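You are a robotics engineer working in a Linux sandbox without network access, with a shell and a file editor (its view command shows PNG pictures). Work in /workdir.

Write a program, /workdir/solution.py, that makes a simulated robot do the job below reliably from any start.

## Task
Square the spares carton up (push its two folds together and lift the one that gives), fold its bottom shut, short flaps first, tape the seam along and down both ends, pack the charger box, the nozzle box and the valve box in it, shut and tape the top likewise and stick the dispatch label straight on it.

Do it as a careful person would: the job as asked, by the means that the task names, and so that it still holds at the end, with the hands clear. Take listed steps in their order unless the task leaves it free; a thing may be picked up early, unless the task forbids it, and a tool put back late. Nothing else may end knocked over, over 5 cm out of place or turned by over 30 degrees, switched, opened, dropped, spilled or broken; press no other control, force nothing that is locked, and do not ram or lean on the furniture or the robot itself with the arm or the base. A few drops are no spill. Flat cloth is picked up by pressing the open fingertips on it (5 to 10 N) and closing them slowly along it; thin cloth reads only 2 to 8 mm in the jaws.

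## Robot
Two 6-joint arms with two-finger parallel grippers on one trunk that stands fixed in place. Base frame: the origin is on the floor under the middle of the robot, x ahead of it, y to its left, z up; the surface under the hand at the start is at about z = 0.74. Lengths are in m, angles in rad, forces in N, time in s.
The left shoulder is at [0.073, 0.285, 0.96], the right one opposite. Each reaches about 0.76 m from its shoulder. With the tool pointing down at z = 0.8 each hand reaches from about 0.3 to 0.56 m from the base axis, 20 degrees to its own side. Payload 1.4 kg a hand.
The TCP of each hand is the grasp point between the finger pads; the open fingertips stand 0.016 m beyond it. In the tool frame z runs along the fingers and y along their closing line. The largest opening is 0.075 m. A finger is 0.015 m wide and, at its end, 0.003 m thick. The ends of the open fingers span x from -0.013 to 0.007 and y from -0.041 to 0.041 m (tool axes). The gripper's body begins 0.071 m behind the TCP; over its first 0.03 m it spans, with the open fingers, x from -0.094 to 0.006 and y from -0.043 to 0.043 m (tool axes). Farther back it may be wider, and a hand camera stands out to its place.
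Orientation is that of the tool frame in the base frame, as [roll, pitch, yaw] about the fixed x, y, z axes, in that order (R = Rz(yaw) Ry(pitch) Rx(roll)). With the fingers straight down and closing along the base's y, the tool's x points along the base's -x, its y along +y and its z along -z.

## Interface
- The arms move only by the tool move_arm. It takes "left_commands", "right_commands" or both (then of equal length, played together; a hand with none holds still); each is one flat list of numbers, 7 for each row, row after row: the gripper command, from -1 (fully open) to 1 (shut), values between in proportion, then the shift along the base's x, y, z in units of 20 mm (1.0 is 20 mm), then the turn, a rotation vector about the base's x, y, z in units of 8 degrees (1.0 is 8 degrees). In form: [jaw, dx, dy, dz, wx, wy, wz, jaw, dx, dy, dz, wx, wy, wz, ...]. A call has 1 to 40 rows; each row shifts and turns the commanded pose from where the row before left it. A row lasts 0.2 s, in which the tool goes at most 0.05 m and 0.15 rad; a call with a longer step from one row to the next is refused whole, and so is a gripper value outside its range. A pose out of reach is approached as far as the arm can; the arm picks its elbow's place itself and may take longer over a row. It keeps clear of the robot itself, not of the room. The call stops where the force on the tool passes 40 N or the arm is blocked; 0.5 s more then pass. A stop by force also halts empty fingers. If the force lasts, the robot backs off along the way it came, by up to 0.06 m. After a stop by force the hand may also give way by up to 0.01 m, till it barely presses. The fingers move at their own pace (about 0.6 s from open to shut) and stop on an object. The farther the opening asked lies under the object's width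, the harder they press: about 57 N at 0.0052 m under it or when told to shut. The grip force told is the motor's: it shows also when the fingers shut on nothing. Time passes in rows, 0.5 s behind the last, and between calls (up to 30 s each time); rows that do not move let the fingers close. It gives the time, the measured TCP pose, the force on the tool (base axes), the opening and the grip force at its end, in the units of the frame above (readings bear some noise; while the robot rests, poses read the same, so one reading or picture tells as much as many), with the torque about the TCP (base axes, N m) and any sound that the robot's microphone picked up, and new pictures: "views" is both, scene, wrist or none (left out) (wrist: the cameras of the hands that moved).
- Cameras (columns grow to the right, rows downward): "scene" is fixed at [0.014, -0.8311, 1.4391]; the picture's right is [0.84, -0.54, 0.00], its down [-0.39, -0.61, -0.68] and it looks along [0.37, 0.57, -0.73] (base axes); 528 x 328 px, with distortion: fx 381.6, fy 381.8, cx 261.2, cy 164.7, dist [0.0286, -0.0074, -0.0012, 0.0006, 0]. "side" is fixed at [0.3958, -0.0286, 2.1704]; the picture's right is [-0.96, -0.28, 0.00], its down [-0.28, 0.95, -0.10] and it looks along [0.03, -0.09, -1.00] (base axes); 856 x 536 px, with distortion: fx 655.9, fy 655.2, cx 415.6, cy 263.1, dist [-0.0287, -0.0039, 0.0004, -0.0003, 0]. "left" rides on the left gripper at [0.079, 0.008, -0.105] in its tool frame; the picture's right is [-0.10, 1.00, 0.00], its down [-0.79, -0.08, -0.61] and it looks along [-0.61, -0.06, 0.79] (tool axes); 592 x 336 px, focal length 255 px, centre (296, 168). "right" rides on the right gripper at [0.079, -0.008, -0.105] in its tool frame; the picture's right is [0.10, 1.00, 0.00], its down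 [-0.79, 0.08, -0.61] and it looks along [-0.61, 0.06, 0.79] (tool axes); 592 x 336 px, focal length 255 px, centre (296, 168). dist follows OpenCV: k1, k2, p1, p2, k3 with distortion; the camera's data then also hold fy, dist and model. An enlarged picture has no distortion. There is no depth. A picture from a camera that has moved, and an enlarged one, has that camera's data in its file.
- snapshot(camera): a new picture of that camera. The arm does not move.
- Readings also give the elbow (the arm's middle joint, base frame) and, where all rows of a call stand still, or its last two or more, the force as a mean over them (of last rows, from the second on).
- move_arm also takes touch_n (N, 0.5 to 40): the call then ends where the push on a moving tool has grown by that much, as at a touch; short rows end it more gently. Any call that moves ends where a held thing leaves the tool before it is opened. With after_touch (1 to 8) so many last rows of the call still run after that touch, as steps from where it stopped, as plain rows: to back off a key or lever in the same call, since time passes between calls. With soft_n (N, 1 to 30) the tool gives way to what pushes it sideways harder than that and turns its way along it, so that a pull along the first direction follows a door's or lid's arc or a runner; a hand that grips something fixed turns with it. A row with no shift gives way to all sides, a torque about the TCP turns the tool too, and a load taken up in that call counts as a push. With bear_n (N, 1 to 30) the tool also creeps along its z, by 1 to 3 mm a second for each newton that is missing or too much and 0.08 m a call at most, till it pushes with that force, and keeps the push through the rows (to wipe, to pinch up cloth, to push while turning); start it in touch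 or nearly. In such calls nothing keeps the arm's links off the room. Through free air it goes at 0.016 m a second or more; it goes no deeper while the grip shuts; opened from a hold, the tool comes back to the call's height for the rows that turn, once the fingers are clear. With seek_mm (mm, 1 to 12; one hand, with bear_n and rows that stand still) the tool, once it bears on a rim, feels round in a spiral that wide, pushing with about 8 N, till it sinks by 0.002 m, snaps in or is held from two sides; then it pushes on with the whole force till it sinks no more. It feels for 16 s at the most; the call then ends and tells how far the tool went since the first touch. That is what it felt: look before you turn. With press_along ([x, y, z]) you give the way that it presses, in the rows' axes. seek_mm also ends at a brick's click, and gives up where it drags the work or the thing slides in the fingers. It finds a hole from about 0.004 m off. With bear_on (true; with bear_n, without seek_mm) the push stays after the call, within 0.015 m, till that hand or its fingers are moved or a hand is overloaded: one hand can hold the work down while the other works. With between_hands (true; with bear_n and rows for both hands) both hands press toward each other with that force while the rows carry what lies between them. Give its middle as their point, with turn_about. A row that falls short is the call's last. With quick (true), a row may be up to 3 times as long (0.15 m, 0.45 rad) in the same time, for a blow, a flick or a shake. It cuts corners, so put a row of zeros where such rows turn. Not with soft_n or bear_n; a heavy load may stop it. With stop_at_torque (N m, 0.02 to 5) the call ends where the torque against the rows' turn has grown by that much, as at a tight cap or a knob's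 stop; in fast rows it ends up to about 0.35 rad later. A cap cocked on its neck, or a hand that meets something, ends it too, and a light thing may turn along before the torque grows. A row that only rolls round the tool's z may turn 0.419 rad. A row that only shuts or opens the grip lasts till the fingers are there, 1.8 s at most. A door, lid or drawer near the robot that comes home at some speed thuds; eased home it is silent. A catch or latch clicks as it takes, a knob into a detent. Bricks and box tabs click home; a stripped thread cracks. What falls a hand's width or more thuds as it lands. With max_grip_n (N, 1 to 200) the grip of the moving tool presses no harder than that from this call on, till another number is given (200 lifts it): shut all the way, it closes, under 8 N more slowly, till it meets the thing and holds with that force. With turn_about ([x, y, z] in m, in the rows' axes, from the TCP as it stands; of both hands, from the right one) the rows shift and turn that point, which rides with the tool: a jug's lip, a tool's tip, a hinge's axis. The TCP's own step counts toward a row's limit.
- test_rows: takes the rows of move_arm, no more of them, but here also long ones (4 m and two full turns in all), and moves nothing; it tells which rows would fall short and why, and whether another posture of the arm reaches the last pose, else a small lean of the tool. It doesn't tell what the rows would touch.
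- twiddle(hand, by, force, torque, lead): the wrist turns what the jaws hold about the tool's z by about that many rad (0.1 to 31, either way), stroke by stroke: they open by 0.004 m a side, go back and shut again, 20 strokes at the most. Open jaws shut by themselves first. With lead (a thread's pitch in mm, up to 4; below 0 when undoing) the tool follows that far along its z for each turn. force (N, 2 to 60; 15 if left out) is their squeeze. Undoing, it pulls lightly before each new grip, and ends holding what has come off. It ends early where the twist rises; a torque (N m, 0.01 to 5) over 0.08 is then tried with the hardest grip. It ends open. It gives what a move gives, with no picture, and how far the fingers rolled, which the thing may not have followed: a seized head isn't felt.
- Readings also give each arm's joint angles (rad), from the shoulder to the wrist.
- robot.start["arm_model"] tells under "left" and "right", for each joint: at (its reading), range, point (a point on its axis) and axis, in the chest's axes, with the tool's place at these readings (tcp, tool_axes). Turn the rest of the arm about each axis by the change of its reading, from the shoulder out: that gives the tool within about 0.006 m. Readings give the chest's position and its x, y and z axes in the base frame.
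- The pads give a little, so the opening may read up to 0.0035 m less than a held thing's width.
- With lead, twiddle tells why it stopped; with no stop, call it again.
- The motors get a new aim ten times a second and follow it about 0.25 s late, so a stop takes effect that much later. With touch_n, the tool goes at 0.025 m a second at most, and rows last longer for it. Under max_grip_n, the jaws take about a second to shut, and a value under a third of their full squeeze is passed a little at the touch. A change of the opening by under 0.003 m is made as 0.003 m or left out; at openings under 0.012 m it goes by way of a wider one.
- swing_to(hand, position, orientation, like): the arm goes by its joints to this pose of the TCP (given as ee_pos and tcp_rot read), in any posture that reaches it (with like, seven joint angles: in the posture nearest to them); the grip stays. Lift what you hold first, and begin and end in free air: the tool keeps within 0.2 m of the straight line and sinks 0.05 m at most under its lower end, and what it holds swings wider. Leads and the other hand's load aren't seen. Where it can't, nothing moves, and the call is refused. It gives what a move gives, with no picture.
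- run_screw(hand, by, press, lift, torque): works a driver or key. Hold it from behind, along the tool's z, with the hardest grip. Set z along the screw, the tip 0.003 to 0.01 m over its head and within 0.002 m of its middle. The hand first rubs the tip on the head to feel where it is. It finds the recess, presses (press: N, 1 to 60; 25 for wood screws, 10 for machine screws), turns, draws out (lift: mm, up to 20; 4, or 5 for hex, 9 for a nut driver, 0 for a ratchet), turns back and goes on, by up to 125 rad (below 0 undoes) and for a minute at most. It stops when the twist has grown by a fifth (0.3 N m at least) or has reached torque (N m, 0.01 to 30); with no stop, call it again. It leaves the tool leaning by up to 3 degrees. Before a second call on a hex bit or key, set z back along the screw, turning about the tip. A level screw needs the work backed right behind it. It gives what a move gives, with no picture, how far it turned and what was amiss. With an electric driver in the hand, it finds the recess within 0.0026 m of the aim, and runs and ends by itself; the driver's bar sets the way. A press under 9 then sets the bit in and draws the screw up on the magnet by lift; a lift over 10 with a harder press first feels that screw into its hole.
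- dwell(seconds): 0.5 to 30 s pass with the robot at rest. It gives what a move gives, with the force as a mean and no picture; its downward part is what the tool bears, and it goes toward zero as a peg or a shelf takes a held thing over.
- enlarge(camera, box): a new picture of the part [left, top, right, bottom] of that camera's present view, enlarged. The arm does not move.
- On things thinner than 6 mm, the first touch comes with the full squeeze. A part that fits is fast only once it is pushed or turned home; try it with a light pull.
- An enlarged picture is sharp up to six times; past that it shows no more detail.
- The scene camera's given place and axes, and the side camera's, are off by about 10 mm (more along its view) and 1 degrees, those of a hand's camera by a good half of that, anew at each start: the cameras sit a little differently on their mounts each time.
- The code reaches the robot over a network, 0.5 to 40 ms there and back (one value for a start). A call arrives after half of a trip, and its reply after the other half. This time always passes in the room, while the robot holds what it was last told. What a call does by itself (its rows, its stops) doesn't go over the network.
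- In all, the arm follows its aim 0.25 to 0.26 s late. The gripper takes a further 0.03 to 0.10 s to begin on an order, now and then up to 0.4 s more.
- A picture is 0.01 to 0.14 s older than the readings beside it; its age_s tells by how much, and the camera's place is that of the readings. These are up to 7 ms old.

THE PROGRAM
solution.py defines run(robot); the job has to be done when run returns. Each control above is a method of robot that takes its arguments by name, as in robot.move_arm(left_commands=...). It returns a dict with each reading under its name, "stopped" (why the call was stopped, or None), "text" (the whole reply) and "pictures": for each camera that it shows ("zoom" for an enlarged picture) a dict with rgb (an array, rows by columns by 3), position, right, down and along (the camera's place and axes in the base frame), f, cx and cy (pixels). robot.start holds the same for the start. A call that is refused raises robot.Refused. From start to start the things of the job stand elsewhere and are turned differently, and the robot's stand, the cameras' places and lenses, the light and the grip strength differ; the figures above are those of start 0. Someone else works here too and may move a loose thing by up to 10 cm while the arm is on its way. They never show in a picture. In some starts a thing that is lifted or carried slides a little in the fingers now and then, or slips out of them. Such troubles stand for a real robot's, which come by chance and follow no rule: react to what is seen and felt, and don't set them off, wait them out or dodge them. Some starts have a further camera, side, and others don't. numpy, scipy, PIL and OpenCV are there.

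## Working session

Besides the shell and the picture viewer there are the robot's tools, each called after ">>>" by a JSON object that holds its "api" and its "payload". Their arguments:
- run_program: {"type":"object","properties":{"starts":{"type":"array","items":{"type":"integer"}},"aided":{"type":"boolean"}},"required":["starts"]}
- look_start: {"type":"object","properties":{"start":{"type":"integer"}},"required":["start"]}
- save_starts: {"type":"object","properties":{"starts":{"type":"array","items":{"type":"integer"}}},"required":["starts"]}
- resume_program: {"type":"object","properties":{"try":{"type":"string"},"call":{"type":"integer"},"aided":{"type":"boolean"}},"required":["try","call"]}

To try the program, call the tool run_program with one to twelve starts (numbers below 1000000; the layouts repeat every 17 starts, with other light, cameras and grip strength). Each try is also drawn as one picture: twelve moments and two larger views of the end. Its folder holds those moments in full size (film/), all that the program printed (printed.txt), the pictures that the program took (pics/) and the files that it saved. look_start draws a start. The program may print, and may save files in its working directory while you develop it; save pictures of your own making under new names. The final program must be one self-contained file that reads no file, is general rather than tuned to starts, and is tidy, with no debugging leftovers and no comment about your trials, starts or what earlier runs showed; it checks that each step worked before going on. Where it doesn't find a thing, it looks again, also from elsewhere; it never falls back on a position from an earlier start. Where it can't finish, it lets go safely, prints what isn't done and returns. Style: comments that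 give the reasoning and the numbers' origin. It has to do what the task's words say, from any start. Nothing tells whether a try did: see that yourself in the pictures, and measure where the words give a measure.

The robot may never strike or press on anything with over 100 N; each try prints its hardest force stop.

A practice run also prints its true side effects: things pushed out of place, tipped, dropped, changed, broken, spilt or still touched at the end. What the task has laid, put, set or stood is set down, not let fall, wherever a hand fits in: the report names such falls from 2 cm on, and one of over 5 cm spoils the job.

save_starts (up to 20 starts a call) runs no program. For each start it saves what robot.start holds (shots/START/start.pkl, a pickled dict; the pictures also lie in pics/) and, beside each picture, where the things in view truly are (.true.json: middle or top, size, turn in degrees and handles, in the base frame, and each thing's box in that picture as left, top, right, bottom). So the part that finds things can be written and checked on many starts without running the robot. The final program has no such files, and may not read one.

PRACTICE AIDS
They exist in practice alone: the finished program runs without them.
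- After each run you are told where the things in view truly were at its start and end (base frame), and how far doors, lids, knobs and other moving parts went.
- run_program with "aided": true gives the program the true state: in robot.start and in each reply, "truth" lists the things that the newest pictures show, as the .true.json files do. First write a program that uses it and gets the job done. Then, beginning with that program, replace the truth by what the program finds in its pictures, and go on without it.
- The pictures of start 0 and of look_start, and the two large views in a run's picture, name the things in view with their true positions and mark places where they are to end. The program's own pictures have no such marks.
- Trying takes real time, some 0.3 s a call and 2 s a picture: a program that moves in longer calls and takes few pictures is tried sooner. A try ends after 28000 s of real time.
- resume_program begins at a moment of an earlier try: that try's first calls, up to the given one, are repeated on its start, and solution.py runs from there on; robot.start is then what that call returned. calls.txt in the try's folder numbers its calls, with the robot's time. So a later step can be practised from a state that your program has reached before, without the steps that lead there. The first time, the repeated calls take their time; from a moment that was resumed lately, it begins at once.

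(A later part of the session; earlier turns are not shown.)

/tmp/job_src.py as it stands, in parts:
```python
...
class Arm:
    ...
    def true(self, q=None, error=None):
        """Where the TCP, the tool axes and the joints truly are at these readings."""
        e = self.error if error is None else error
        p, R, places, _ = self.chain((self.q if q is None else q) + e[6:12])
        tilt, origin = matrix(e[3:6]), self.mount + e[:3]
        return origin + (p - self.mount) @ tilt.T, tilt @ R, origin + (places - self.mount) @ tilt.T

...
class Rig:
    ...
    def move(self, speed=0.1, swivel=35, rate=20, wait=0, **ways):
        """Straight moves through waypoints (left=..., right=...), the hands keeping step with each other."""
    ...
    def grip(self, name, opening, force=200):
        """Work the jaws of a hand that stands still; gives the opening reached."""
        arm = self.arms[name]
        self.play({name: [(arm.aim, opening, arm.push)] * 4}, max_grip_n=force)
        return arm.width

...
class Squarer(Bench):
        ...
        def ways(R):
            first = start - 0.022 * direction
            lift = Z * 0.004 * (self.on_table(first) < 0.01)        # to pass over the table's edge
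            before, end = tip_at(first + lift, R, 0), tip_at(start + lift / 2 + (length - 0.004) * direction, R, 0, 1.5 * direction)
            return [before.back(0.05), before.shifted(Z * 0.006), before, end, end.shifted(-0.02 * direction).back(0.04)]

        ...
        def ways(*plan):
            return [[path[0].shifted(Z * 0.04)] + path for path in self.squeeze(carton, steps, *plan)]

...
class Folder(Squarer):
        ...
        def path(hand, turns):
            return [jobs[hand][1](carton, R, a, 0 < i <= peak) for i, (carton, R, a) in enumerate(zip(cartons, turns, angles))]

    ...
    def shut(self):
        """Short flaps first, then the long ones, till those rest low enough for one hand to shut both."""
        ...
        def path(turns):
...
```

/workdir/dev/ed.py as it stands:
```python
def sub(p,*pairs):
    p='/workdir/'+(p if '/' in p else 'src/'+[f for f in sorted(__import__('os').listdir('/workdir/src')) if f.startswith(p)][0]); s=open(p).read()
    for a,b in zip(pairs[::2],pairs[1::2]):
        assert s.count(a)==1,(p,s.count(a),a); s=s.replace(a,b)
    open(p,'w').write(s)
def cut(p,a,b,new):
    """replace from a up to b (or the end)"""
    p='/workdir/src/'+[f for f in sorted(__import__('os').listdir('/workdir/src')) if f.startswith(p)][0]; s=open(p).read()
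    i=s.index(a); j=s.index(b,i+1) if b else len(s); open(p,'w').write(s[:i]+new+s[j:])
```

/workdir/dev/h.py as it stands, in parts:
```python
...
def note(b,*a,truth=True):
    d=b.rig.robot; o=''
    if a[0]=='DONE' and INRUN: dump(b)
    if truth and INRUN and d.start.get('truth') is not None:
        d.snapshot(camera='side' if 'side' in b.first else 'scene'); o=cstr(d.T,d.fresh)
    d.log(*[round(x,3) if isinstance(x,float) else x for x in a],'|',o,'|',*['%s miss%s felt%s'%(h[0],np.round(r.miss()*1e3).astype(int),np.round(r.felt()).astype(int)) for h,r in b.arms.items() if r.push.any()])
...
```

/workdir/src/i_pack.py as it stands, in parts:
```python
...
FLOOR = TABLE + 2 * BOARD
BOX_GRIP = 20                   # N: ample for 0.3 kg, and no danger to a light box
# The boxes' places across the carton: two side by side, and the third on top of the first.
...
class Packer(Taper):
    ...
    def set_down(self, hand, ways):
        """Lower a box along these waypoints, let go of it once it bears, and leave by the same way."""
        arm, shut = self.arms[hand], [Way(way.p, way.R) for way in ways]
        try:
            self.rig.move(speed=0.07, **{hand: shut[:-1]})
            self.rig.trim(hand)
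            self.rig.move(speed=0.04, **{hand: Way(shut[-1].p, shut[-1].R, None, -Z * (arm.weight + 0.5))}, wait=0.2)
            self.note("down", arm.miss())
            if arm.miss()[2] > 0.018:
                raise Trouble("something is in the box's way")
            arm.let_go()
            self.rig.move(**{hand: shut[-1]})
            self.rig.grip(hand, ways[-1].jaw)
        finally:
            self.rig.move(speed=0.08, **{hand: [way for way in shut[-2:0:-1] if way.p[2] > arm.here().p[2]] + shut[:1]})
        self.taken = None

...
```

```bash
cd /workdir && cat src/a_base.py src/b_arm.py
```

```text
import re
from collections import Counter
from contextlib import suppress
from itertools import product

import cv2
import numpy as np
from scipy.ndimage import map_coordinates
from scipy.spatial import ConvexHull
from scipy.spatial.transform import Rotation

X, Y, Z = np.eye(3)
TABLE = 0.74                    # height of the work surface; the arms are calibrated against it
HANDS = ("left", "right")


class Trouble(Exception):
    """A step did not work out."""


# ---------------------------------------------------------------------------------------------
# Small geometry. Lengths are in m; angles are in degrees, except joint angles and rotation vectors.
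# ---------------------------------------------------------------------------------------------

def vec(*values):
    return np.array(values, float)


def norm(v):
    return np.linalg.norm(v, axis=-1)


def unit(v):
    return np.asarray(v, float) / norm(v)[..., None]


def sin(degrees):
    return np.sin(np.radians(degrees))


def cos(degrees):
    return np.cos(np.radians(degrees))


def wrap(degrees, period=360):
    return (degrees + period / 2) % period - period / 2


def bearing(v):
    return np.degrees(np.arctan2(v[1], v[0]))


def heading(yaw):
    return vec(cos(yaw), sin(yaw), 0)


def spin(axis, radians):
    """Rotation matrices about a unit axis, for one angle or an array of them."""
    x, y, z = axis
    k = np.array([[0, -z, y], [z, 0, -x], [-y, x, 0]])
    a = np.asarray(radians, float)[..., None, None]
    return np.eye(3) + np.sin(a) * k + (1 - np.cos(a)) * (k @ k)


def turn(axis, degrees):
    return spin(unit(axis), np.radians(degrees))


def rotvec(R):
    return Rotation.from_matrix(R).as_rotvec()


def matrix(v):
    return Rotation.from_rotvec(v).as_matrix()


def frame(z, x):
    """Axes (as columns) with this z, and x as near as can be to the one given."""
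    z = unit(z)
    x = unit(x - z * (x @ z))
    return np.column_stack([x, np.cross(z, x), z])


def beads(a, b, ra, rb, n):
    """A row of n spheres [x, y, z, radius] from a to b."""
    return np.linspace([*a, ra], [*b, rb], n)


SIGNS = np.array([[i, j, k] for i in (-1, 1) for j in (-1, 1) for k in (-1, 1)])


class Block:
    """An oriented box: an obstacle for the planner, and a part of a model for the cameras."""

    def __init__(self, centre, axes, size):
        self.centre, self.axes, self.half = np.asarray(centre, float), axes, np.asarray(size, float) / 2

    def corners(self):
        return self.centre + (SIGNS * self.half) @ self.axes.T

    def gap(self, spheres):
        d = np.abs((spheres[..., :3] - self.centre) @ self.axes) - self.half
        return norm(np.maximum(d, 0)) + np.minimum(d.max(-1), 0) - spheres[..., 3]

    def hides(self, eye, points):
        """Which points lie behind the block, seen from the eye."""
        start, rays = (eye - self.centre) @ self.axes, (points - eye) @ self.axes + 1e-9
        a, b = (-self.half - start) / rays, (self.half - start) / rays
        return np.maximum(np.minimum(a, b).max(-1), 0) < np.minimum(np.maximum(a, b).min(-1), 0.98)

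    def spheres(self, radius):
        """Spheres that fill the block, for when a hand carries it."""
        reach = np.maximum(self.half - 0.7 * radius, 0)
        grid = np.meshgrid(*[np.linspace(-r, r, int(np.ceil(1.4 * r / radius)) + 1) for r in reach])
        points = self.centre + np.stack(grid, -1).reshape(-1, 3) @ self.axes.T
        return np.c_[points, np.full(len(points), radius)]


# ---------------------------------------------------------------------------------------------
# The arms
# ---------------------------------------------------------------------------------------------

# Joint ranges and link lengths as robot.start["arm_model"] gives them (its third joint is a dummy).
RANGE = np.array([[-2.583, 3.019], [-1.535, 2.059], [0.035, 3.054], [-1.535, 1.535], [0.035, 3.106], [-2.059, 2.059]])
MOUNT, SHOULDER, UPPER, FORE, WRIST, HAND = vec(0.06, 0.3, 0.96), 0.02, 0.264, vec(0.245, 0, 0.06), 0.074, vec(0.1663, 0, -0.044)
TOOL_AXES = np.column_stack([-Z, Y, X])
TIP = 0.016                     # the fingertips stand this far beyond the TCP
OPEN = 0.075
MARGIN = 0.03                   # free moves keep this far from everything; the tool strays by half as much
# Each joint acts as a spring with dry friction: it gives way by torque / STIFFNESS, and stops short of its aim by LAG (rad)
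# and by GEAR_LOSS of the weight that it bears. All follow from commanded against measured angles.
LAG, GEAR_LOSS = vec(0.006, 0.007, 0.008, 0.014, 0.012, 0.013), 0.16
STIFFNESS = vec(80, 80, 80, 10, 10, 10)
STRAIN = 0.085                  # a tool that stays 0.1 m behind its command counts as blocked
# Spread of what the readings do not show: the arm's mounting (shift, tilt), the zeros of its
# joints, and its camera's mounting (shift, tilt). These 18 numbers are found anew at each start.
ERROR_SPREAD = np.repeat([0.007, 0.02, 0.03, 0.03, 0.005, 0.01], 3)


def hand_spheres(opening):
    """The hand in tool axes: two wedge-shaped fingers, the body, and the camera on its stalk."""
    rows = []
    for s in (1, -1):
        y = s * opening / 2
        rows += [beads((-0.003, y + s * 0.002, 0.010), (-0.004, y + s * 0.011, -0.06), 0.008, 0.013, 6),
                 beads((-0.02, y + s * 0.005, -0.005), (-0.078, y + s * 0.011, -0.065), 0.007, 0.013, 5),
                 beads((-0.025, y + s * 0.008, -0.035), (-0.04, y + s * 0.011, -0.06), 0.012, 0.016, 2)]
    rows += [beads((x, -0.04, -0.088), (x, 0.04, -0.088), 0.021, 0.021, 3) for x in (-0.075, -0.044, -0.012)]
    rows += [beads((-0.044, 0, -0.12), (-0.044, 0, -0.166), 0.038, 0.04, 3),
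             beads((0.01, 0, -0.112), (0.06, 0, -0.112), 0.01, 0.01, 4), [[0.087, 0, -0.112, 0.026]]]
    return np.vstack(rows)


class Way:
    """A waypoint: the TCP's true pose, the jaws' opening (None keeps it) and the force to push with."""

    def __init__(self, p, R, jaw=None, push=(0, 0, 0)):
        self.p, self.R, self.jaw, self.push = np.asarray(p, float), R, jaw, np.asarray(push, float)

    def shifted(self, by, jaw=None):
        return Way(self.p + by, self.R, self.jaw if jaw is None else jaw)

    def back(self, distance, jaw=None):
        return self.shifted(-self.R[:, 2] * distance, jaw)


def tip_at(point, R, jaw=None, push=(0, 0, 0)):
    return Way(point - R[:, 2] * TIP, R, jaw, push)


def pointing(toward, tilt, roll=0):
    """Tool axes with the fingers tilted from straight down toward a bearing. At roll 0 the camera is on the low side."""
    return frame(heading(toward) * sin(tilt) - Z * cos(tilt), -heading(toward) * cos(tilt) - Z * sin(tilt)) @ turn(Z, roll)


def new_grasp(at, tool):
    """A grasp: the TCP's place and the tool's axes in the held thing's axes, and how far that has since slid and turned."""
    return dict(at=at, tool=tool, slid=np.zeros(3), turned=np.zeros(3))


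def held(grasp):
    """The held thing's origin and axes, in tool axes."""
    axes = matrix(grasp["turned"]) @ grasp["tool"].T
    return grasp["slid"] - axes @ grasp["at"], axes


def holding(grasp, origin, axes, jaw=0, push=(0, 0, 0)):
    """The hand's waypoint for this pose of the held thing."""
    held_origin, held_axes = held(grasp)
    R = axes @ held_axes.T
    return Way(origin - R @ held_origin, R, jaw, push)


class Arm:
    """Kinematics of one arm, and what is known of its state."""

    def __init__(self, name):
        self.name = name
        self.side = 1 if name == "right" else -1
        self.mount = MOUNT * vec(1, -self.side, 1)
        self.error = np.zeros(18)
        self.q = self.aim = self.command = None     # measured joints, wanted joints, last commanded pose
        self.width = self.jaw = OPEN                # measured and wanted opening
        self.drift = np.zeros(6)                    # which way each joint last went, -1 to 1
        self.bias = np.zeros(6)                     # what is left of the joints' lag, near one pose
        self.push, self.unsure = np.zeros(3), False     # unsure: the command is only an estimate
        self.let_go()

    def let_go(self):
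        """Forget the held thing: its spheres, its weight (N) and middle, and the point that pushes (tool axes)."""
        self.cargo, self.weight, self.weight_at, self.point = np.zeros((0, 4)), 0.0, np.zeros(3), Z * TIP

    def holds(self):
        return self.width > self.jaw + 0.0012

    def chain(self, q):
        """TCP, tool axes, and the joints' places and axes as the readings have them; q may be a stack.
        After the joints' places come the forearm's bend and the fifth joint's motor, which stands out from the wrist."""
        s = self.side
        q = np.moveaxis(np.asarray(q, float), -1, 0)
        R1 = spin(Z, s * q[0])
        R2, R3, R4 = (R1 @ spin(Y, a) for a in np.cumsum([q[1], q[2] - np.pi / 2, q[3]], axis=0))
        R5 = R4 @ spin(Z, -s * (q[4] - np.pi / 2))
        R6 = R5 @ spin(X, s * q[5])
        shoulder = self.mount + R1[..., 0] * SHOULDER
        elbow = shoulder + R2[..., 2] * UPPER
        wrist = elbow + R3 @ FORE
        knuckle = wrist + R4[..., 0] * WRIST
        places = np.stack([self.mount + 0 * elbow, shoulder, elbow, wrist, knuckle, knuckle, elbow + R3 @ vec(0.05, 0, 0.05), knuckle + R4[..., 2] * 0.06], -2)
        axes = np.stack([s * R1[..., 2], R1[..., 1], R1[..., 1], R1[..., 1], -s * R4[..., 2], s * R5[..., 0]], -2)
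        return knuckle + R6 @ HAND, R6 @ TOOL_AXES, places, axes

    def solve(self, p, R):
        """Inverse of chain (elbow up): the joint angles, and how much reach is to spare."""
        s, fore = self.side, norm(FORE)
        knuckle = p - R @ TOOL_AXES.T @ HAND - self.mount
        pan = np.arctan2(knuckle[1], knuckle[0])
        R6 = spin(Z, -pan) @ R @ TOOL_AXES.T
        pitch = (np.arctan2(-R6[2, 0], R6[0, 0]) + 2) % (2 * np.pi) - 2
        yaw = np.arcsin(np.clip(R6[1, 0], -1, 1))
        rest = spin(Z, -yaw) @ spin(Y, -pitch) @ R6
        out, up = norm(knuckle[:2]) - SHOULDER - WRIST * np.cos(pitch), knuckle[2] + WRIST * np.sin(pitch)
        span = np.hypot(out, up)
        bend = np.arccos(np.clip((span ** 2 - UPPER ** 2 - fore ** 2) / (2 * UPPER * fore), -1, 1))
        q2 = np.arctan2(out, up) - np.arctan2(fore * np.sin(bend), UPPER + fore * np.cos(bend))
        q3 = bend + np.arctan2(FORE[2], FORE[0])
        q = vec(s * pan, q2, q3, pitch - q2 - q3 + np.pi / 2, np.pi / 2 - s * yaw, s * np.arctan2(rest[2, 1], rest[1, 1]))
        return q, UPPER + fore - span

    def true(self, q=None, error=None):
        """Where the TCP, the tool axes and the joints truly are at these readings."""
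        e = self.error if error is None else error
        p, R, places, _ = self.chain((self.q if q is None else q) + e[6:12])
        tilt, origin = matrix(e[3:6]), self.mount + e[:3]
        return origin + (p - self.mount) @ tilt.T, tilt @ R, origin + (places - self.mount) @ tilt.T

    def joints(self, way):
        """The readings at which the TCP is truly at way, and the reach to spare."""
        tilt = matrix(self.error[3:6])
        q, spare = self.solve(self.mount + (way.p - self.mount - self.error[:3]) @ tilt, tilt.T @ way.R)
        return q - self.error[6:12], spare

    def posture(self, way):
        """The readings for a waypoint. Where a joint would come to its end, the tool turns about its pushing point instead."""
        def solved(turned):
            R = matrix(turned) @ way.R
            return self.joints(Way(way.p + (way.R - R) @ self.point, R))

        turned, keep = np.zeros(3), vec(0.02, 0.02, 0.02, 0.03, 0.13, 0.03)
        for _ in range(5):
            q, spare = solved(turned)
            beyond = q - np.clip(q, RANGE[:, 0] + keep, RANGE[:, 1] - keep)
            if np.abs(beyond).max() < 0.003:
                break
            slopes = np.column_stack([solved(turned + 0.01 * axis)[0] - q for axis in (X, Y, Z)]) / 0.01
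            turned -= np.linalg.lstsq(slopes[beyond != 0], beyond[beyond != 0], rcond=0.1)[0]
        if spare < -0.015 or norm(turned) > 0.4 or np.abs(beyond).max() > 0.05:
            raise Trouble(f"the {self.name} arm cannot reach {np.round(way.p, 2)}")
        return q

    def ease(self, q, spare=1.0):
        """How far (rad) a posture is from the joints' ends; below 0 it cannot be taken.
        Near its ends the fifth joint folds the hand against the wrist, so it keeps 0.25 more."""
        margin = np.minimum(q - RANGE[:, 0], RANGE[:, 1] - q) - vec(0, 0, 0, 0, 0.25, 0)
        return np.minimum(margin.min(-1), 10 * spare)

    def here(self, jaw=None, push=(0, 0, 0)):
        """The pose that the hand was last sent to."""
        return Way(*self.true(self.aim)[:2], jaw, push)

    def spheres(self, q=None, opening=None, laden=True):
        """The arm as spheres: 15 from the shoulder to the wrist, then the hand and what it holds."""
        p, R, places = self.true(q)
        hand = np.vstack([hand_spheres(self.width if opening is None else opening), self.cargo[:None if laden else 0]])
        mix = np.vstack([np.linspace(np.eye(8)[i], np.eye(8)[j], n) for i, j, n in ((1, 2, 5), (6, 3, 7), (4, 7, 3))])
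        radii = np.r_[np.linspace(0.055, 0.05, 5), [0.042] * 9, 0.05, hand[:, 3]]
        centres = np.concatenate([mix @ places, p[..., None, :] + hand[:, :3] @ np.swapaxes(R, -1, -2)], -2)
        return np.concatenate([centres, np.broadcast_to(radii[:, None], centres.shape[:-1] + (1,))], -1)

    def bulk(self, ways):
        """Spheres for each waypoint: of the arm as it stands, and of the posture that is commanded to make it push.
        The robot keeps the commanded postures of its arms apart."""
        q = np.array([self.joints(way)[0] for way in ways])
        pushing = q + [self.levers(posture, self.point) @ way.push / STIFFNESS for posture, way in zip(q, ways)]
        return np.concatenate([self.spheres(q, ways[0].jaw), self.spheres(pushing, ways[0].jaw, False)], -2)

    def levers(self, q, point):
        """Joint torques per newton (6 x 3) for a force at this point of the tool."""
        p, R, places, axes = self.chain(q)
        return np.cross(axes, p + R @ point - places[:6])

    def give(self, q):
        """How far the pushing point gives way for each newton (3 x 3)."""
        levers = self.levers(q, self.point)
        return levers.T @ (levers / STIFFNESS[:, None])

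    def bearable(self, push):
        """The push, cut down to what the soft joints can keep up."""
        return push / max(norm(self.give(self.aim) @ push) / STRAIN, 1)

    def sag(self, q):
        """How far the joints stay behind their command in free air. The motors know the arm's own weight (as if 13 N
        at the elbow and 12 N at the wrist), but not what the hand holds."""
        cargo = self.levers(q, self.weight_at) @ Z * self.weight
        own = self.levers(q, vec(-0.04, 0, -0.145)) @ Z * 12 - np.eye(6)[1] * 13 * UPPER * np.sin(q[1])
        return (LAG + GEAR_LOSS * np.abs(own + cargo) / STIFFNESS) * self.drift + self.bias + cargo / STIFFNESS

    def command_for(self, q, push):
        """The pose to ask for so that the soft joints come to rest at q and push with that force."""
        self.drift = np.clip(self.drift + (q - self.aim) / 0.003, -1, 1)
        self.aim, self.push = q, push
        q = q + self.sag(q) + self.levers(q, self.point) @ push / STIFFNESS
        return self.chain(np.clip(q, RANGE[:, 0] + 0.005, RANGE[:, 1] - 0.005))[:2]

    def felt(self):
        """The force that the tool exerts, from how far the joints stay behind their command."""
        torque = (self.solve(*self.command)[0] - self.q - self.sag(self.q)) * STIFFNESS
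        doubt = LAG * STIFFNESS * vec(1, 2, 2, 1, 1, 1)
        return np.linalg.lstsq(self.levers(self.q, self.point) / doubt[:, None], torque / doubt, rcond=None)[0]

    def tip(self, q=None):
        """Where the tool's pushing point is."""
        p, R, _ = self.true(q)
        return p + R @ self.point

    def miss(self):
        return self.tip() - self.tip(self.aim)


def sphere_gap(a, b):
    """Least gap between each set of spheres in the stack a and the spheres b."""
    square = (a[..., :3] ** 2).sum(-1)[..., None] + (b[..., :3] ** 2).sum(-1)[..., None, :] \
        - 2 * a[..., :3] @ np.swapaxes(b[..., :3], -1, -2)
    return (np.sqrt(np.maximum(square, 0)) - a[..., 3:] - b[..., None, :, 3]).min((-1, -2))


class Rig:
    """Moves both arms along true poses, and finds ways round obstacles."""

    def __init__(self, robot):
        self.robot = robot
        self.arms = {name: Arm(name) for name in HANDS}
        self.heard = ""
        self.random = np.random.default_rng(0)
        self.read(robot.start)
        self.restart(False)

    def read(self, reply):
        for name, arm in self.arms.items():
            if name + "_ee_pos" in reply:
                R = Rotation.from_euler("xyz", reply[name + "_tcp_rot"]).as_matrix()
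                arm.q = arm.solve(np.array(reply[name + "_ee_pos"]), R)[0]
                arm.width = reply[name + "_gripper_width"]

    def restart(self, stopped):
        """At the start and after a stop, both hands' commands begin from the measured poses.
        But an arm that was pushing springs back before it is read, so its command is only known roughly."""
        for arm in self.arms.values():
            arm.aim, arm.command = arm.q, arm.chain(arm.q)[:2]
            arm.drift, arm.bias, arm.push, arm.unsure = np.zeros(6), np.zeros(6), np.zeros(3), stopped

    def call(self, control, **arguments):
        try:
            reply = getattr(self.robot, control)(**arguments)
        except self.robot.Refused as refusal:
            raise Trouble(f"{control} was refused: {refusal}")
        self.read(reply)
        self.heard += reply["text"]
        return reply

    def play(self, tracks, **options):
        """Send tracks of (joints, opening, push), one sample for each 0.2 s, as rows of move_arm."""
        count = len(next(iter(tracks.values())))
        rows, pushes = {name: [] for name in tracks}, []
        for i in range(count):
            steps = {}
            for name, track in tracks.items():
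                arm = self.arms[name]
                q, arm.jaw, push = track[i]
                before, arm.command = arm.command, arm.command_for(q, push)
                steps[name] = arm.command[0] - before[0], rotvec(arm.command[1] @ before[1].T)
            # A row may go 0.05 m and 0.15 rad; its units are 20 mm and 8 degrees.
            parts = int(max(max(norm(d) / 0.049, norm(r) / 0.148) for d, r in steps.values())) + 1
            for name, (d, r) in steps.items():
                rows[name] += [[1 - 2 * self.arms[name].jaw / OPEN, *(d / parts / 0.02), *(r / parts / np.radians(8))]] * parts
            pushes += [{name: self.arms[name].push for name in tracks}] * parts
            if i == count - 1 or len(pushes) > 35:
                reply = self.call("move_arm", **{n + "_commands": np.ravel(r).tolist() for n, r in rows.items()}, **options)
                if reply["stopped"]:
                    self.restart(True)
                    raise Trouble("a move was stopped: " + reply["stopped"])
                short = re.search(r"out of reach[^(]*\(row (\d+)", reply["text"])
                if short:
                    self.fell_short(pushes[int(short[1]) - 1])
                rows, pushes = {name: [] for name in tracks}, []

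    def fell_short(self, pushes):
        """A row that falls short is its call's last, and leaves the command about where the arm got to."""
        short = max(norm(self.arms[name].miss()) for name in pushes)
        for name, push in pushes.items():
            arm = self.arms[name]
            arm.aim, arm.unsure = arm.q, True
            arm.command = arm.command_for(arm.q, push)
        if short > 0.02:
            raise Trouble("an arm fell short")

    def settle(self, name):
        """Rows only shift the command; where that is not known for sure, a swing to the present pose sets it anew."""
        arm = self.arms[name]
        if arm.unsure:
            q = arm.q
            p, R = arm.chain(q + arm.sag(q))[:2]
            with suppress(Trouble):
                self.call("swing_to", hand=name, position=p.tolist(), orientation=Rotation.from_matrix(R).as_euler("xyz").tolist(), like=np.insert(q, 2, 0).tolist())
                arm.aim, arm.command, arm.push, arm.unsure = q, (p, R), np.zeros(3), False

    def move(self, speed=0.1, swivel=35, rate=20, wait=0, **ways):
        """Straight moves through waypoints (left=..., right=...), the hands keeping step with each other."""
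        ways = {name: way if isinstance(way, list) else [way] for name, way in ways.items()}
        last = {name: arm.here(arm.jaw, arm.push) for name, arm in self.arms.items()}
        tracks = {name: [] for name in ways}
        for i in range(max(map(len, ways.values()))):
            legs = {name: (last[name], way[min(i, len(way) - 1)]) for name, way in ways.items()}
            seconds = max(max(norm(b.p - a.p) / speed, np.degrees(norm(rotvec(b.R @ a.R.T))) / swivel, norm(b.push - a.push) / rate)
                          for a, b in legs.values())
            count = int(seconds / 0.2 - 1e-6) + 1
            for name, (a, b) in legs.items():
                arm, jaw = self.arms[name], a.jaw if b.jaw is None else b.jaw
                for f in np.arange(1, count + 1) / count:
                    q = arm.posture(Way(a.p + f * (b.p - a.p), matrix(f * rotvec(b.R @ a.R.T)) @ a.R))
                    tracks[name].append((q, jaw, a.push + f * (b.push - a.push)))
                last[name] = Way(b.p, b.R, jaw, b.push)
        # The spheres are about 10 mm fatter than the arms.
        gap = sphere_gap(*[arm.spheres(np.array([arm.aim] + [q for q, _, _ in tracks.get(name, [])])) for name, arm in self.arms.items()])
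        if gap.min() < min(gap[0] - 0.003, -0.012):
            raise Trouble("the arms would meet")
        self.play({name: track + track[-1:] * round(wait / 0.2) for name, track in tracks.items()})

    def grip(self, name, opening, force=200):
        """Work the jaws of a hand that stands still; gives the opening reached."""
        arm = self.arms[name]
        self.play({name: [(arm.aim, opening, arm.push)] * 4}, max_grip_n=force)
        return arm.width

    def trim(self, *names):
        """Take out what friction has left of the error, before fine work near this pose."""
        for name in names:
            arm = self.arms[name]
            short = arm.aim - arm.q
            # A joint that has to go back must first cross its friction band.
            back = (np.abs(short) > 0.004) & (short * arm.drift < 0)
            arm.drift[back] = np.sign(short[back])
            arm.bias += short * np.where(back, 0.5, 1)
        self.play({name: [(self.arms[name].aim, self.arms[name].jaw, self.arms[name].push)] for name in names})

    def clearance(self, name, q, blocks, opening=None, touched=None):
        """Least gap, for a stack of postures, to the table, the blocks, the arm's own links and the other arm.
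        For work on the blocks in touched, the fingers' last 3 cm may touch those and the table, the rest may
        brush them, and the other arm is left out."""
        arm = self.arms[name]
        body = spheres = arm.spheres(q, opening)
        gaps = [block.gap(spheres[..., 3:, :]).min(-1) for block in blocks] + [sphere_gap(spheres[..., 15:, :], spheres[..., :9, :])]
        if touched is None:
            gaps.append(sphere_gap(spheres, self.arms[HANDS[name == "left"]].spheres()))
        else:
            body = np.delete(spheres, 15 + np.flatnonzero(hand_spheres(0)[:, 2] > TIP - 0.04), axis=-2)
            gaps += [block.gap(body).min(-1) + 0.006 for block in touched]
        return np.min(gaps + [(body[..., 2] - body[..., 3]).min(-1) - TABLE], axis=0)

    def way_out(self, name, q, blocks, opening):
        """A posture with more room that can be reached from q by a short straight shift which comes no nearer to anything."""
        arm = self.arms[name]
        gap, (p, R, _) = self.clearance(name, q, blocks, opening), arm.true(q)
        if gap > MARGIN:
            return q
        shifts = [0.06 * unit(d) for d in [-R[:, 2], *(np.array(list(np.ndindex(3, 3, 3))) - 1)] if d.any()]
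        ends, spare = map(np.array, zip(*[arm.joints(Way(p + shift, R)) for shift in shifts]))
        lines = np.linspace(q, ends, 9)[1:]
        gaps = self.clearance(name, lines, blocks, opening)
        merit = np.minimum(gaps, MARGIN + 0.004) + 2 * np.minimum(np.minimum.accumulate(gaps) - gap, 0) - 0.0005 * np.arange(8)[:, None]
        merit = np.where(arm.ease(lines) >= min(arm.ease(q), 0.05), merit, -1) - (spare < 0)
        return lines[np.unravel_index(merit.argmax(), merit.shape)] if merit.max() > gap else q

    def route(self, name, ends, blocks, opening):
        """Joint postures from one end to the other that keep the margin; nearer only where the ends are, or if there is no other way."""
        arm, margin = self.arms[name], MARGIN
        end_gap = self.clearance(name, ends, blocks, opening)

        def free(a, b):
            q = np.linspace(a, b, int(np.abs(b - a).max() / 0.04) + 2)
            wanted = (end_gap - 0.004 + 0.06 * np.abs(q[:, None] - ends).max(-1)).min(-1)
            return (self.clearance(name, q, blocks, opening) >= np.minimum(wanted, margin)).all()

        if free(*ends):
            return list(ends)
        # Two trees of postures grow from the ends till they meet; then corners are cut.
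        trees = [[(q, None)] for q in ends]
        for i in range(2400):
            tree, facing, margin = trees[i % 2], trees[1 - i % 2], MARGIN - 0.01 * (i // 800)
            about = tree[self.random.integers(len(tree))][0] if self.random.random() < 0.5 else ends[i % 2]
            target = np.clip(about + self.random.normal(0, self.random.choice([0.08, 0.2, 0.5, 1.0]), 6), *RANGE.T)
            near = min(tree, key=lambda node: norm(node[0] - target))
            q = near[0] + (target - near[0]) * min(1, 0.6 / norm(target - near[0]))
            if arm.ease(q) < min(0.1, arm.ease(near[0])) or not free(near[0], q):
                continue
            tree.append((q, near))
            met = min(facing, key=lambda node: norm(node[0] - q))
            if free(q, met[0]):
                break
        else:
            raise Trouble(f"no free way for the {name} arm")
        path = []
        for node in (tree[-1], met)[::1 - 2 * (i % 2)]:
            path.reverse()
            while node:
                path.append(node[0])
                node = node[1]
        for _ in range(60):
            if len(path) > 2:
                i, j = np.sort(self.random.choice(len(path) - 1, 2, replace=False))
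                a, b = (path[k] + (path[k + 1] - path[k]) * self.random.random() for k in (i, j))
                if free(a, b):
                    path[i + 1:j + 1] = [a, b]
        return path

    def travel(self, name, goal, blocks, jaw=None, pace=1.0):
        """Go through free air to a waypoint or a posture."""
        arm = self.arms[name]
        self.settle(name)
        if isinstance(goal, Way):
            goal, jaw = arm.posture(goal), goal.jaw if jaw is None else jaw
        jaw = arm.jaw if jaw is None else jaw
        opening = max(jaw, arm.width)
        ends = np.array([self.way_out(name, q, blocks, opening) for q in (arm.aim, goal)])
        track = []
        # 0.2 m/s and 0.65 rad/s stay within what a row allows; near things it goes at under half of that.
        # The arm trails its command, so it waits at each corner, and takes 0.6 s to come to rest at the end.
        for path, share, rest, width in (([arm.aim, ends[0]], 0.45, 1, arm.jaw), (self.route(name, ends, blocks, opening), pace, 2, jaw), ([ends[1], goal], 0.45, 3, jaw)):
            dense = np.vstack([np.linspace(a, b, 20) for a, b in zip(path, path[1:])])
            p, R = arm.chain(dense)[:2]
            seconds = np.r_[0, np.cumsum(np.maximum(norm(np.diff(p, axis=0)) / 0.2, norm(rotvec(R[1:] @ np.swapaxes(R[:-1], 1, 2))) / 0.65))] / share
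            times = np.linspace(0, seconds[-1], int(seconds[-1] / 0.2) + 2)[1:]
            if seconds[-1] > 1e-6:
                track += [(q, width) for q in [*np.column_stack([np.interp(times, seconds, c) for c in dense.T]), *[path[-1]] * rest]]
        arm.bias = np.zeros(6)
        self.play({name: [(q, width, np.zeros(3)) for q, width in track + [(goal, jaw)]]})
        arm.unsure |= norm(arm.miss()) > 0.011       # more than friction accounts for
        if norm(arm.miss()) > 0.025:
            raise Trouble(f"the {name} hand did not arrive")
```

```bash
cd /workdir && cat > /tmp/e.py <<'E'
import sys; sys.path.insert(0,'dev')
from ed import *
sub('i','BOX_GRIP = 20                   # N: ample for 0.3 kg, and no danger to a light box','BOX_GRIP = 16                   # N: enough for 0.3 kg; such light boxes give way from about 25 N',
'''            self.rig.move(speed=0.04, **{hand: Way(shut[-1].p, shut[-1].R, None, -Z * (arm.weight + 0.5))}, wait=0.2)
''','''            # A push of 2.5 N carries the soft arm some 15 mm on, should the box hang higher than it seemed to.
            self.rig.move(speed=0.04, rate=5, wait=0.4, **{hand: Way(shut[-1].p, shut[-1].R, None, -Z * (arm.weight + 2.5))})
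''',
'''            self.rig.move(**{hand: shut[-1]})
            self.rig.grip(hand, ways[-1].jaw)
''','''            self.rig.move(**{hand: Way(*arm.true()[:2])})
            self.rig.grip(hand, ways[-1].jaw)
            self.note("open", arm.tip() - shut[-1].p - shut[-1].R[:, 2] * TIP)
''')
E
python /tmp/e.py && cat dev/W && cat src/z_job.py && dev/W - && cat solution.py
```

```text
#!/bin/bash
# W [STATE] [limit]: dev solution.py for the whole job
s=None; [ -n "$1" -a "$1" != - ] && s="'$1'"
printf "import sys; sys.path.insert(0,'/workdir/dev')\nfrom h import *\ndef run(robot): whole(robot,$s,${2:-4})\n" > /workdir/solution.py


# ---------------------------------------------------------------------------------------------
# The job
# ---------------------------------------------------------------------------------------------

class Job(Labeller):
    """Takes the steps in their order, and picks up again after a mishap."""

    def check_hold(self):
        """What has slipped out of a hand is to be sought under it."""
        self.rig.call("dwell", seconds=1.5)     # fingers that have lost their hold shut meanwhile
        if self.taken:
            name, hand, values, _ = self.taken
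            arm = self.arms[hand]
            if not (arm.weight and arm.holds()):
                x, y, _ = arm.here().p + arm.here().R @ arm.weight_at
                self.things[name], self.taken = dict(values, x=x, y=y), None
                arm.let_go()

    def get_clear(self):
        """Both hands draw back, the right one first as the left may be steadying the carton."""
        with suppress(Trouble):     # where they push against each other, both have to ease off at once
            self.rig.move(**{hand: Way(*arm.true()[:2]) for hand, arm in self.arms.items()})
        for arm in list(self.arms.values())[::-1]:
            with suppress(Trouble):
                if arm.holds() and not arm.weight:
                    self.rig.grip(arm.name, min(arm.width + 0.035, OPEN))
                self.rig.move(speed=0.06, **{arm.name: arm.here().back(0.03).shifted(Z * 0.025)})
        for arm in list(self.arms.values()) * 2:
            with suppress(Trouble):
                if not arm.weight:
                    self.park(arm.name)

    def put_back(self):
        """What is still carried after a mishap goes back to where it lay."""
        if self.taken:
            name, hand, values, pick = self.taken
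            self.return_gun() if name == "gun" else self.put_box(hand, values, *pick[1:])
            self.park(hand)

    def take_stock(self):
        """See how things stand after a mishap."""
        if self.unseen:
            return
        guesses = [self.carton.but(**variant) for variant in ({}, *self.maybe)]
        self.see_carton(*[c.sheared(shear).values for c in guesses for shear in ([c.shear] if c.sealed else (2.2, 30, 58, 86) if c.lying else (65, 90, 115))])
        for name in BOXES:
            if name in self.things and self.carton.sealed and not self.carton.lying and norm((self.centre(name) - self.carton.centre)[:2]) < 0.16:
                self.check_in(name)
        self.refresh(*[name for name in LOOSE if name in self.things])
        if "gun" in self.things:
            self.keep_home()

    def next_step(self):
        """What is to be done now, as things stand: the step and its arguments."""
        if self.unseen:
            return self.survey,
        if self.taken:
            return self.put_back,
        carton = self.carton
        if carton.lying:
            return self.square if carton.shear < 70 else self.stand_up,
        if self.taped == 1 and not carton.sealed:
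            return self.lay_down,
        if self.taped == 1 and len(self.packed) < len(BOXES):
            return self.pack_box, next(name for name in BOXES if name not in self.packed)
        if self.taped < 2:
            return self.seal if min(carton.values[name] for name in LONGS) > 42 else self.shut,
        if not self.stuck:
            return self.stick_label if self.label else self.take_label,
        return None if self.rubbed else (self.rub_again,)

    def attempt(self, step, *arguments):
        """Whether a step went through. Whatever goes wrong in it, the hands must still be brought to safety."""
        try:
            step(*arguments)
        except Exception as trouble:
            print(f"{step.__name__}: {trouble}")
            self.note_crash(trouble)
            return False
        return True

    def work(self, next_step):
        """Take steps till none is left. One that has been begun seven times will not work out any more."""
        begun = Counter()
        while step := next_step():
            key = step[0].__name__, *step[1:], self.taped
            begun[key] += 1
            if begun[key] > 6:
                return
            self.whim = 0.25 * (begun[key] > 1)
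            if not self.attempt(*step):
                for recovery in (self.check_hold, self.get_clear, self.put_back, self.check_hold, self.take_stock):
                    self.attempt(recovery)

    def finish(self):
        """Check the label, put the gun straight and draw both hands back; gives what is not done."""
        angle = None
        with suppress(Trouble):
            angle = self.label_angle() if self.stuck else None
        self.gun_tidy = not self.gun_home
        self.work(lambda: None if self.gun_tidy else (self.tidy_gun,))
        for hand in HANDS * 2:
            with suppress(Trouble):
                self.park(hand)
        done = {"square the carton up": "carton" in self.things and self.carton.shear > 70, "shut and tape its bottom": self.taped > 0,
                **{"pack the " + name: name in self.packed for name in BOXES}, "shut and tape its top": self.taped > 1,
                "stick the label on straight": self.rubbed and angle is not None and abs(angle) < 5, "put the tape gun back": self.gun_tidy}
        return [what for what, is_done in done.items() if not is_done]


def run(robot):
    job = Job(robot)
    job.work(job.next_step)
    left_over = job.finish()
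    print("Not done: " + "; ".join(left_over) if left_over else "The carton is packed, taped and labelled.")
import sys; sys.path.insert(0,'/workdir/dev')
from h import *
def run(robot): whole(robot,None,4)
```

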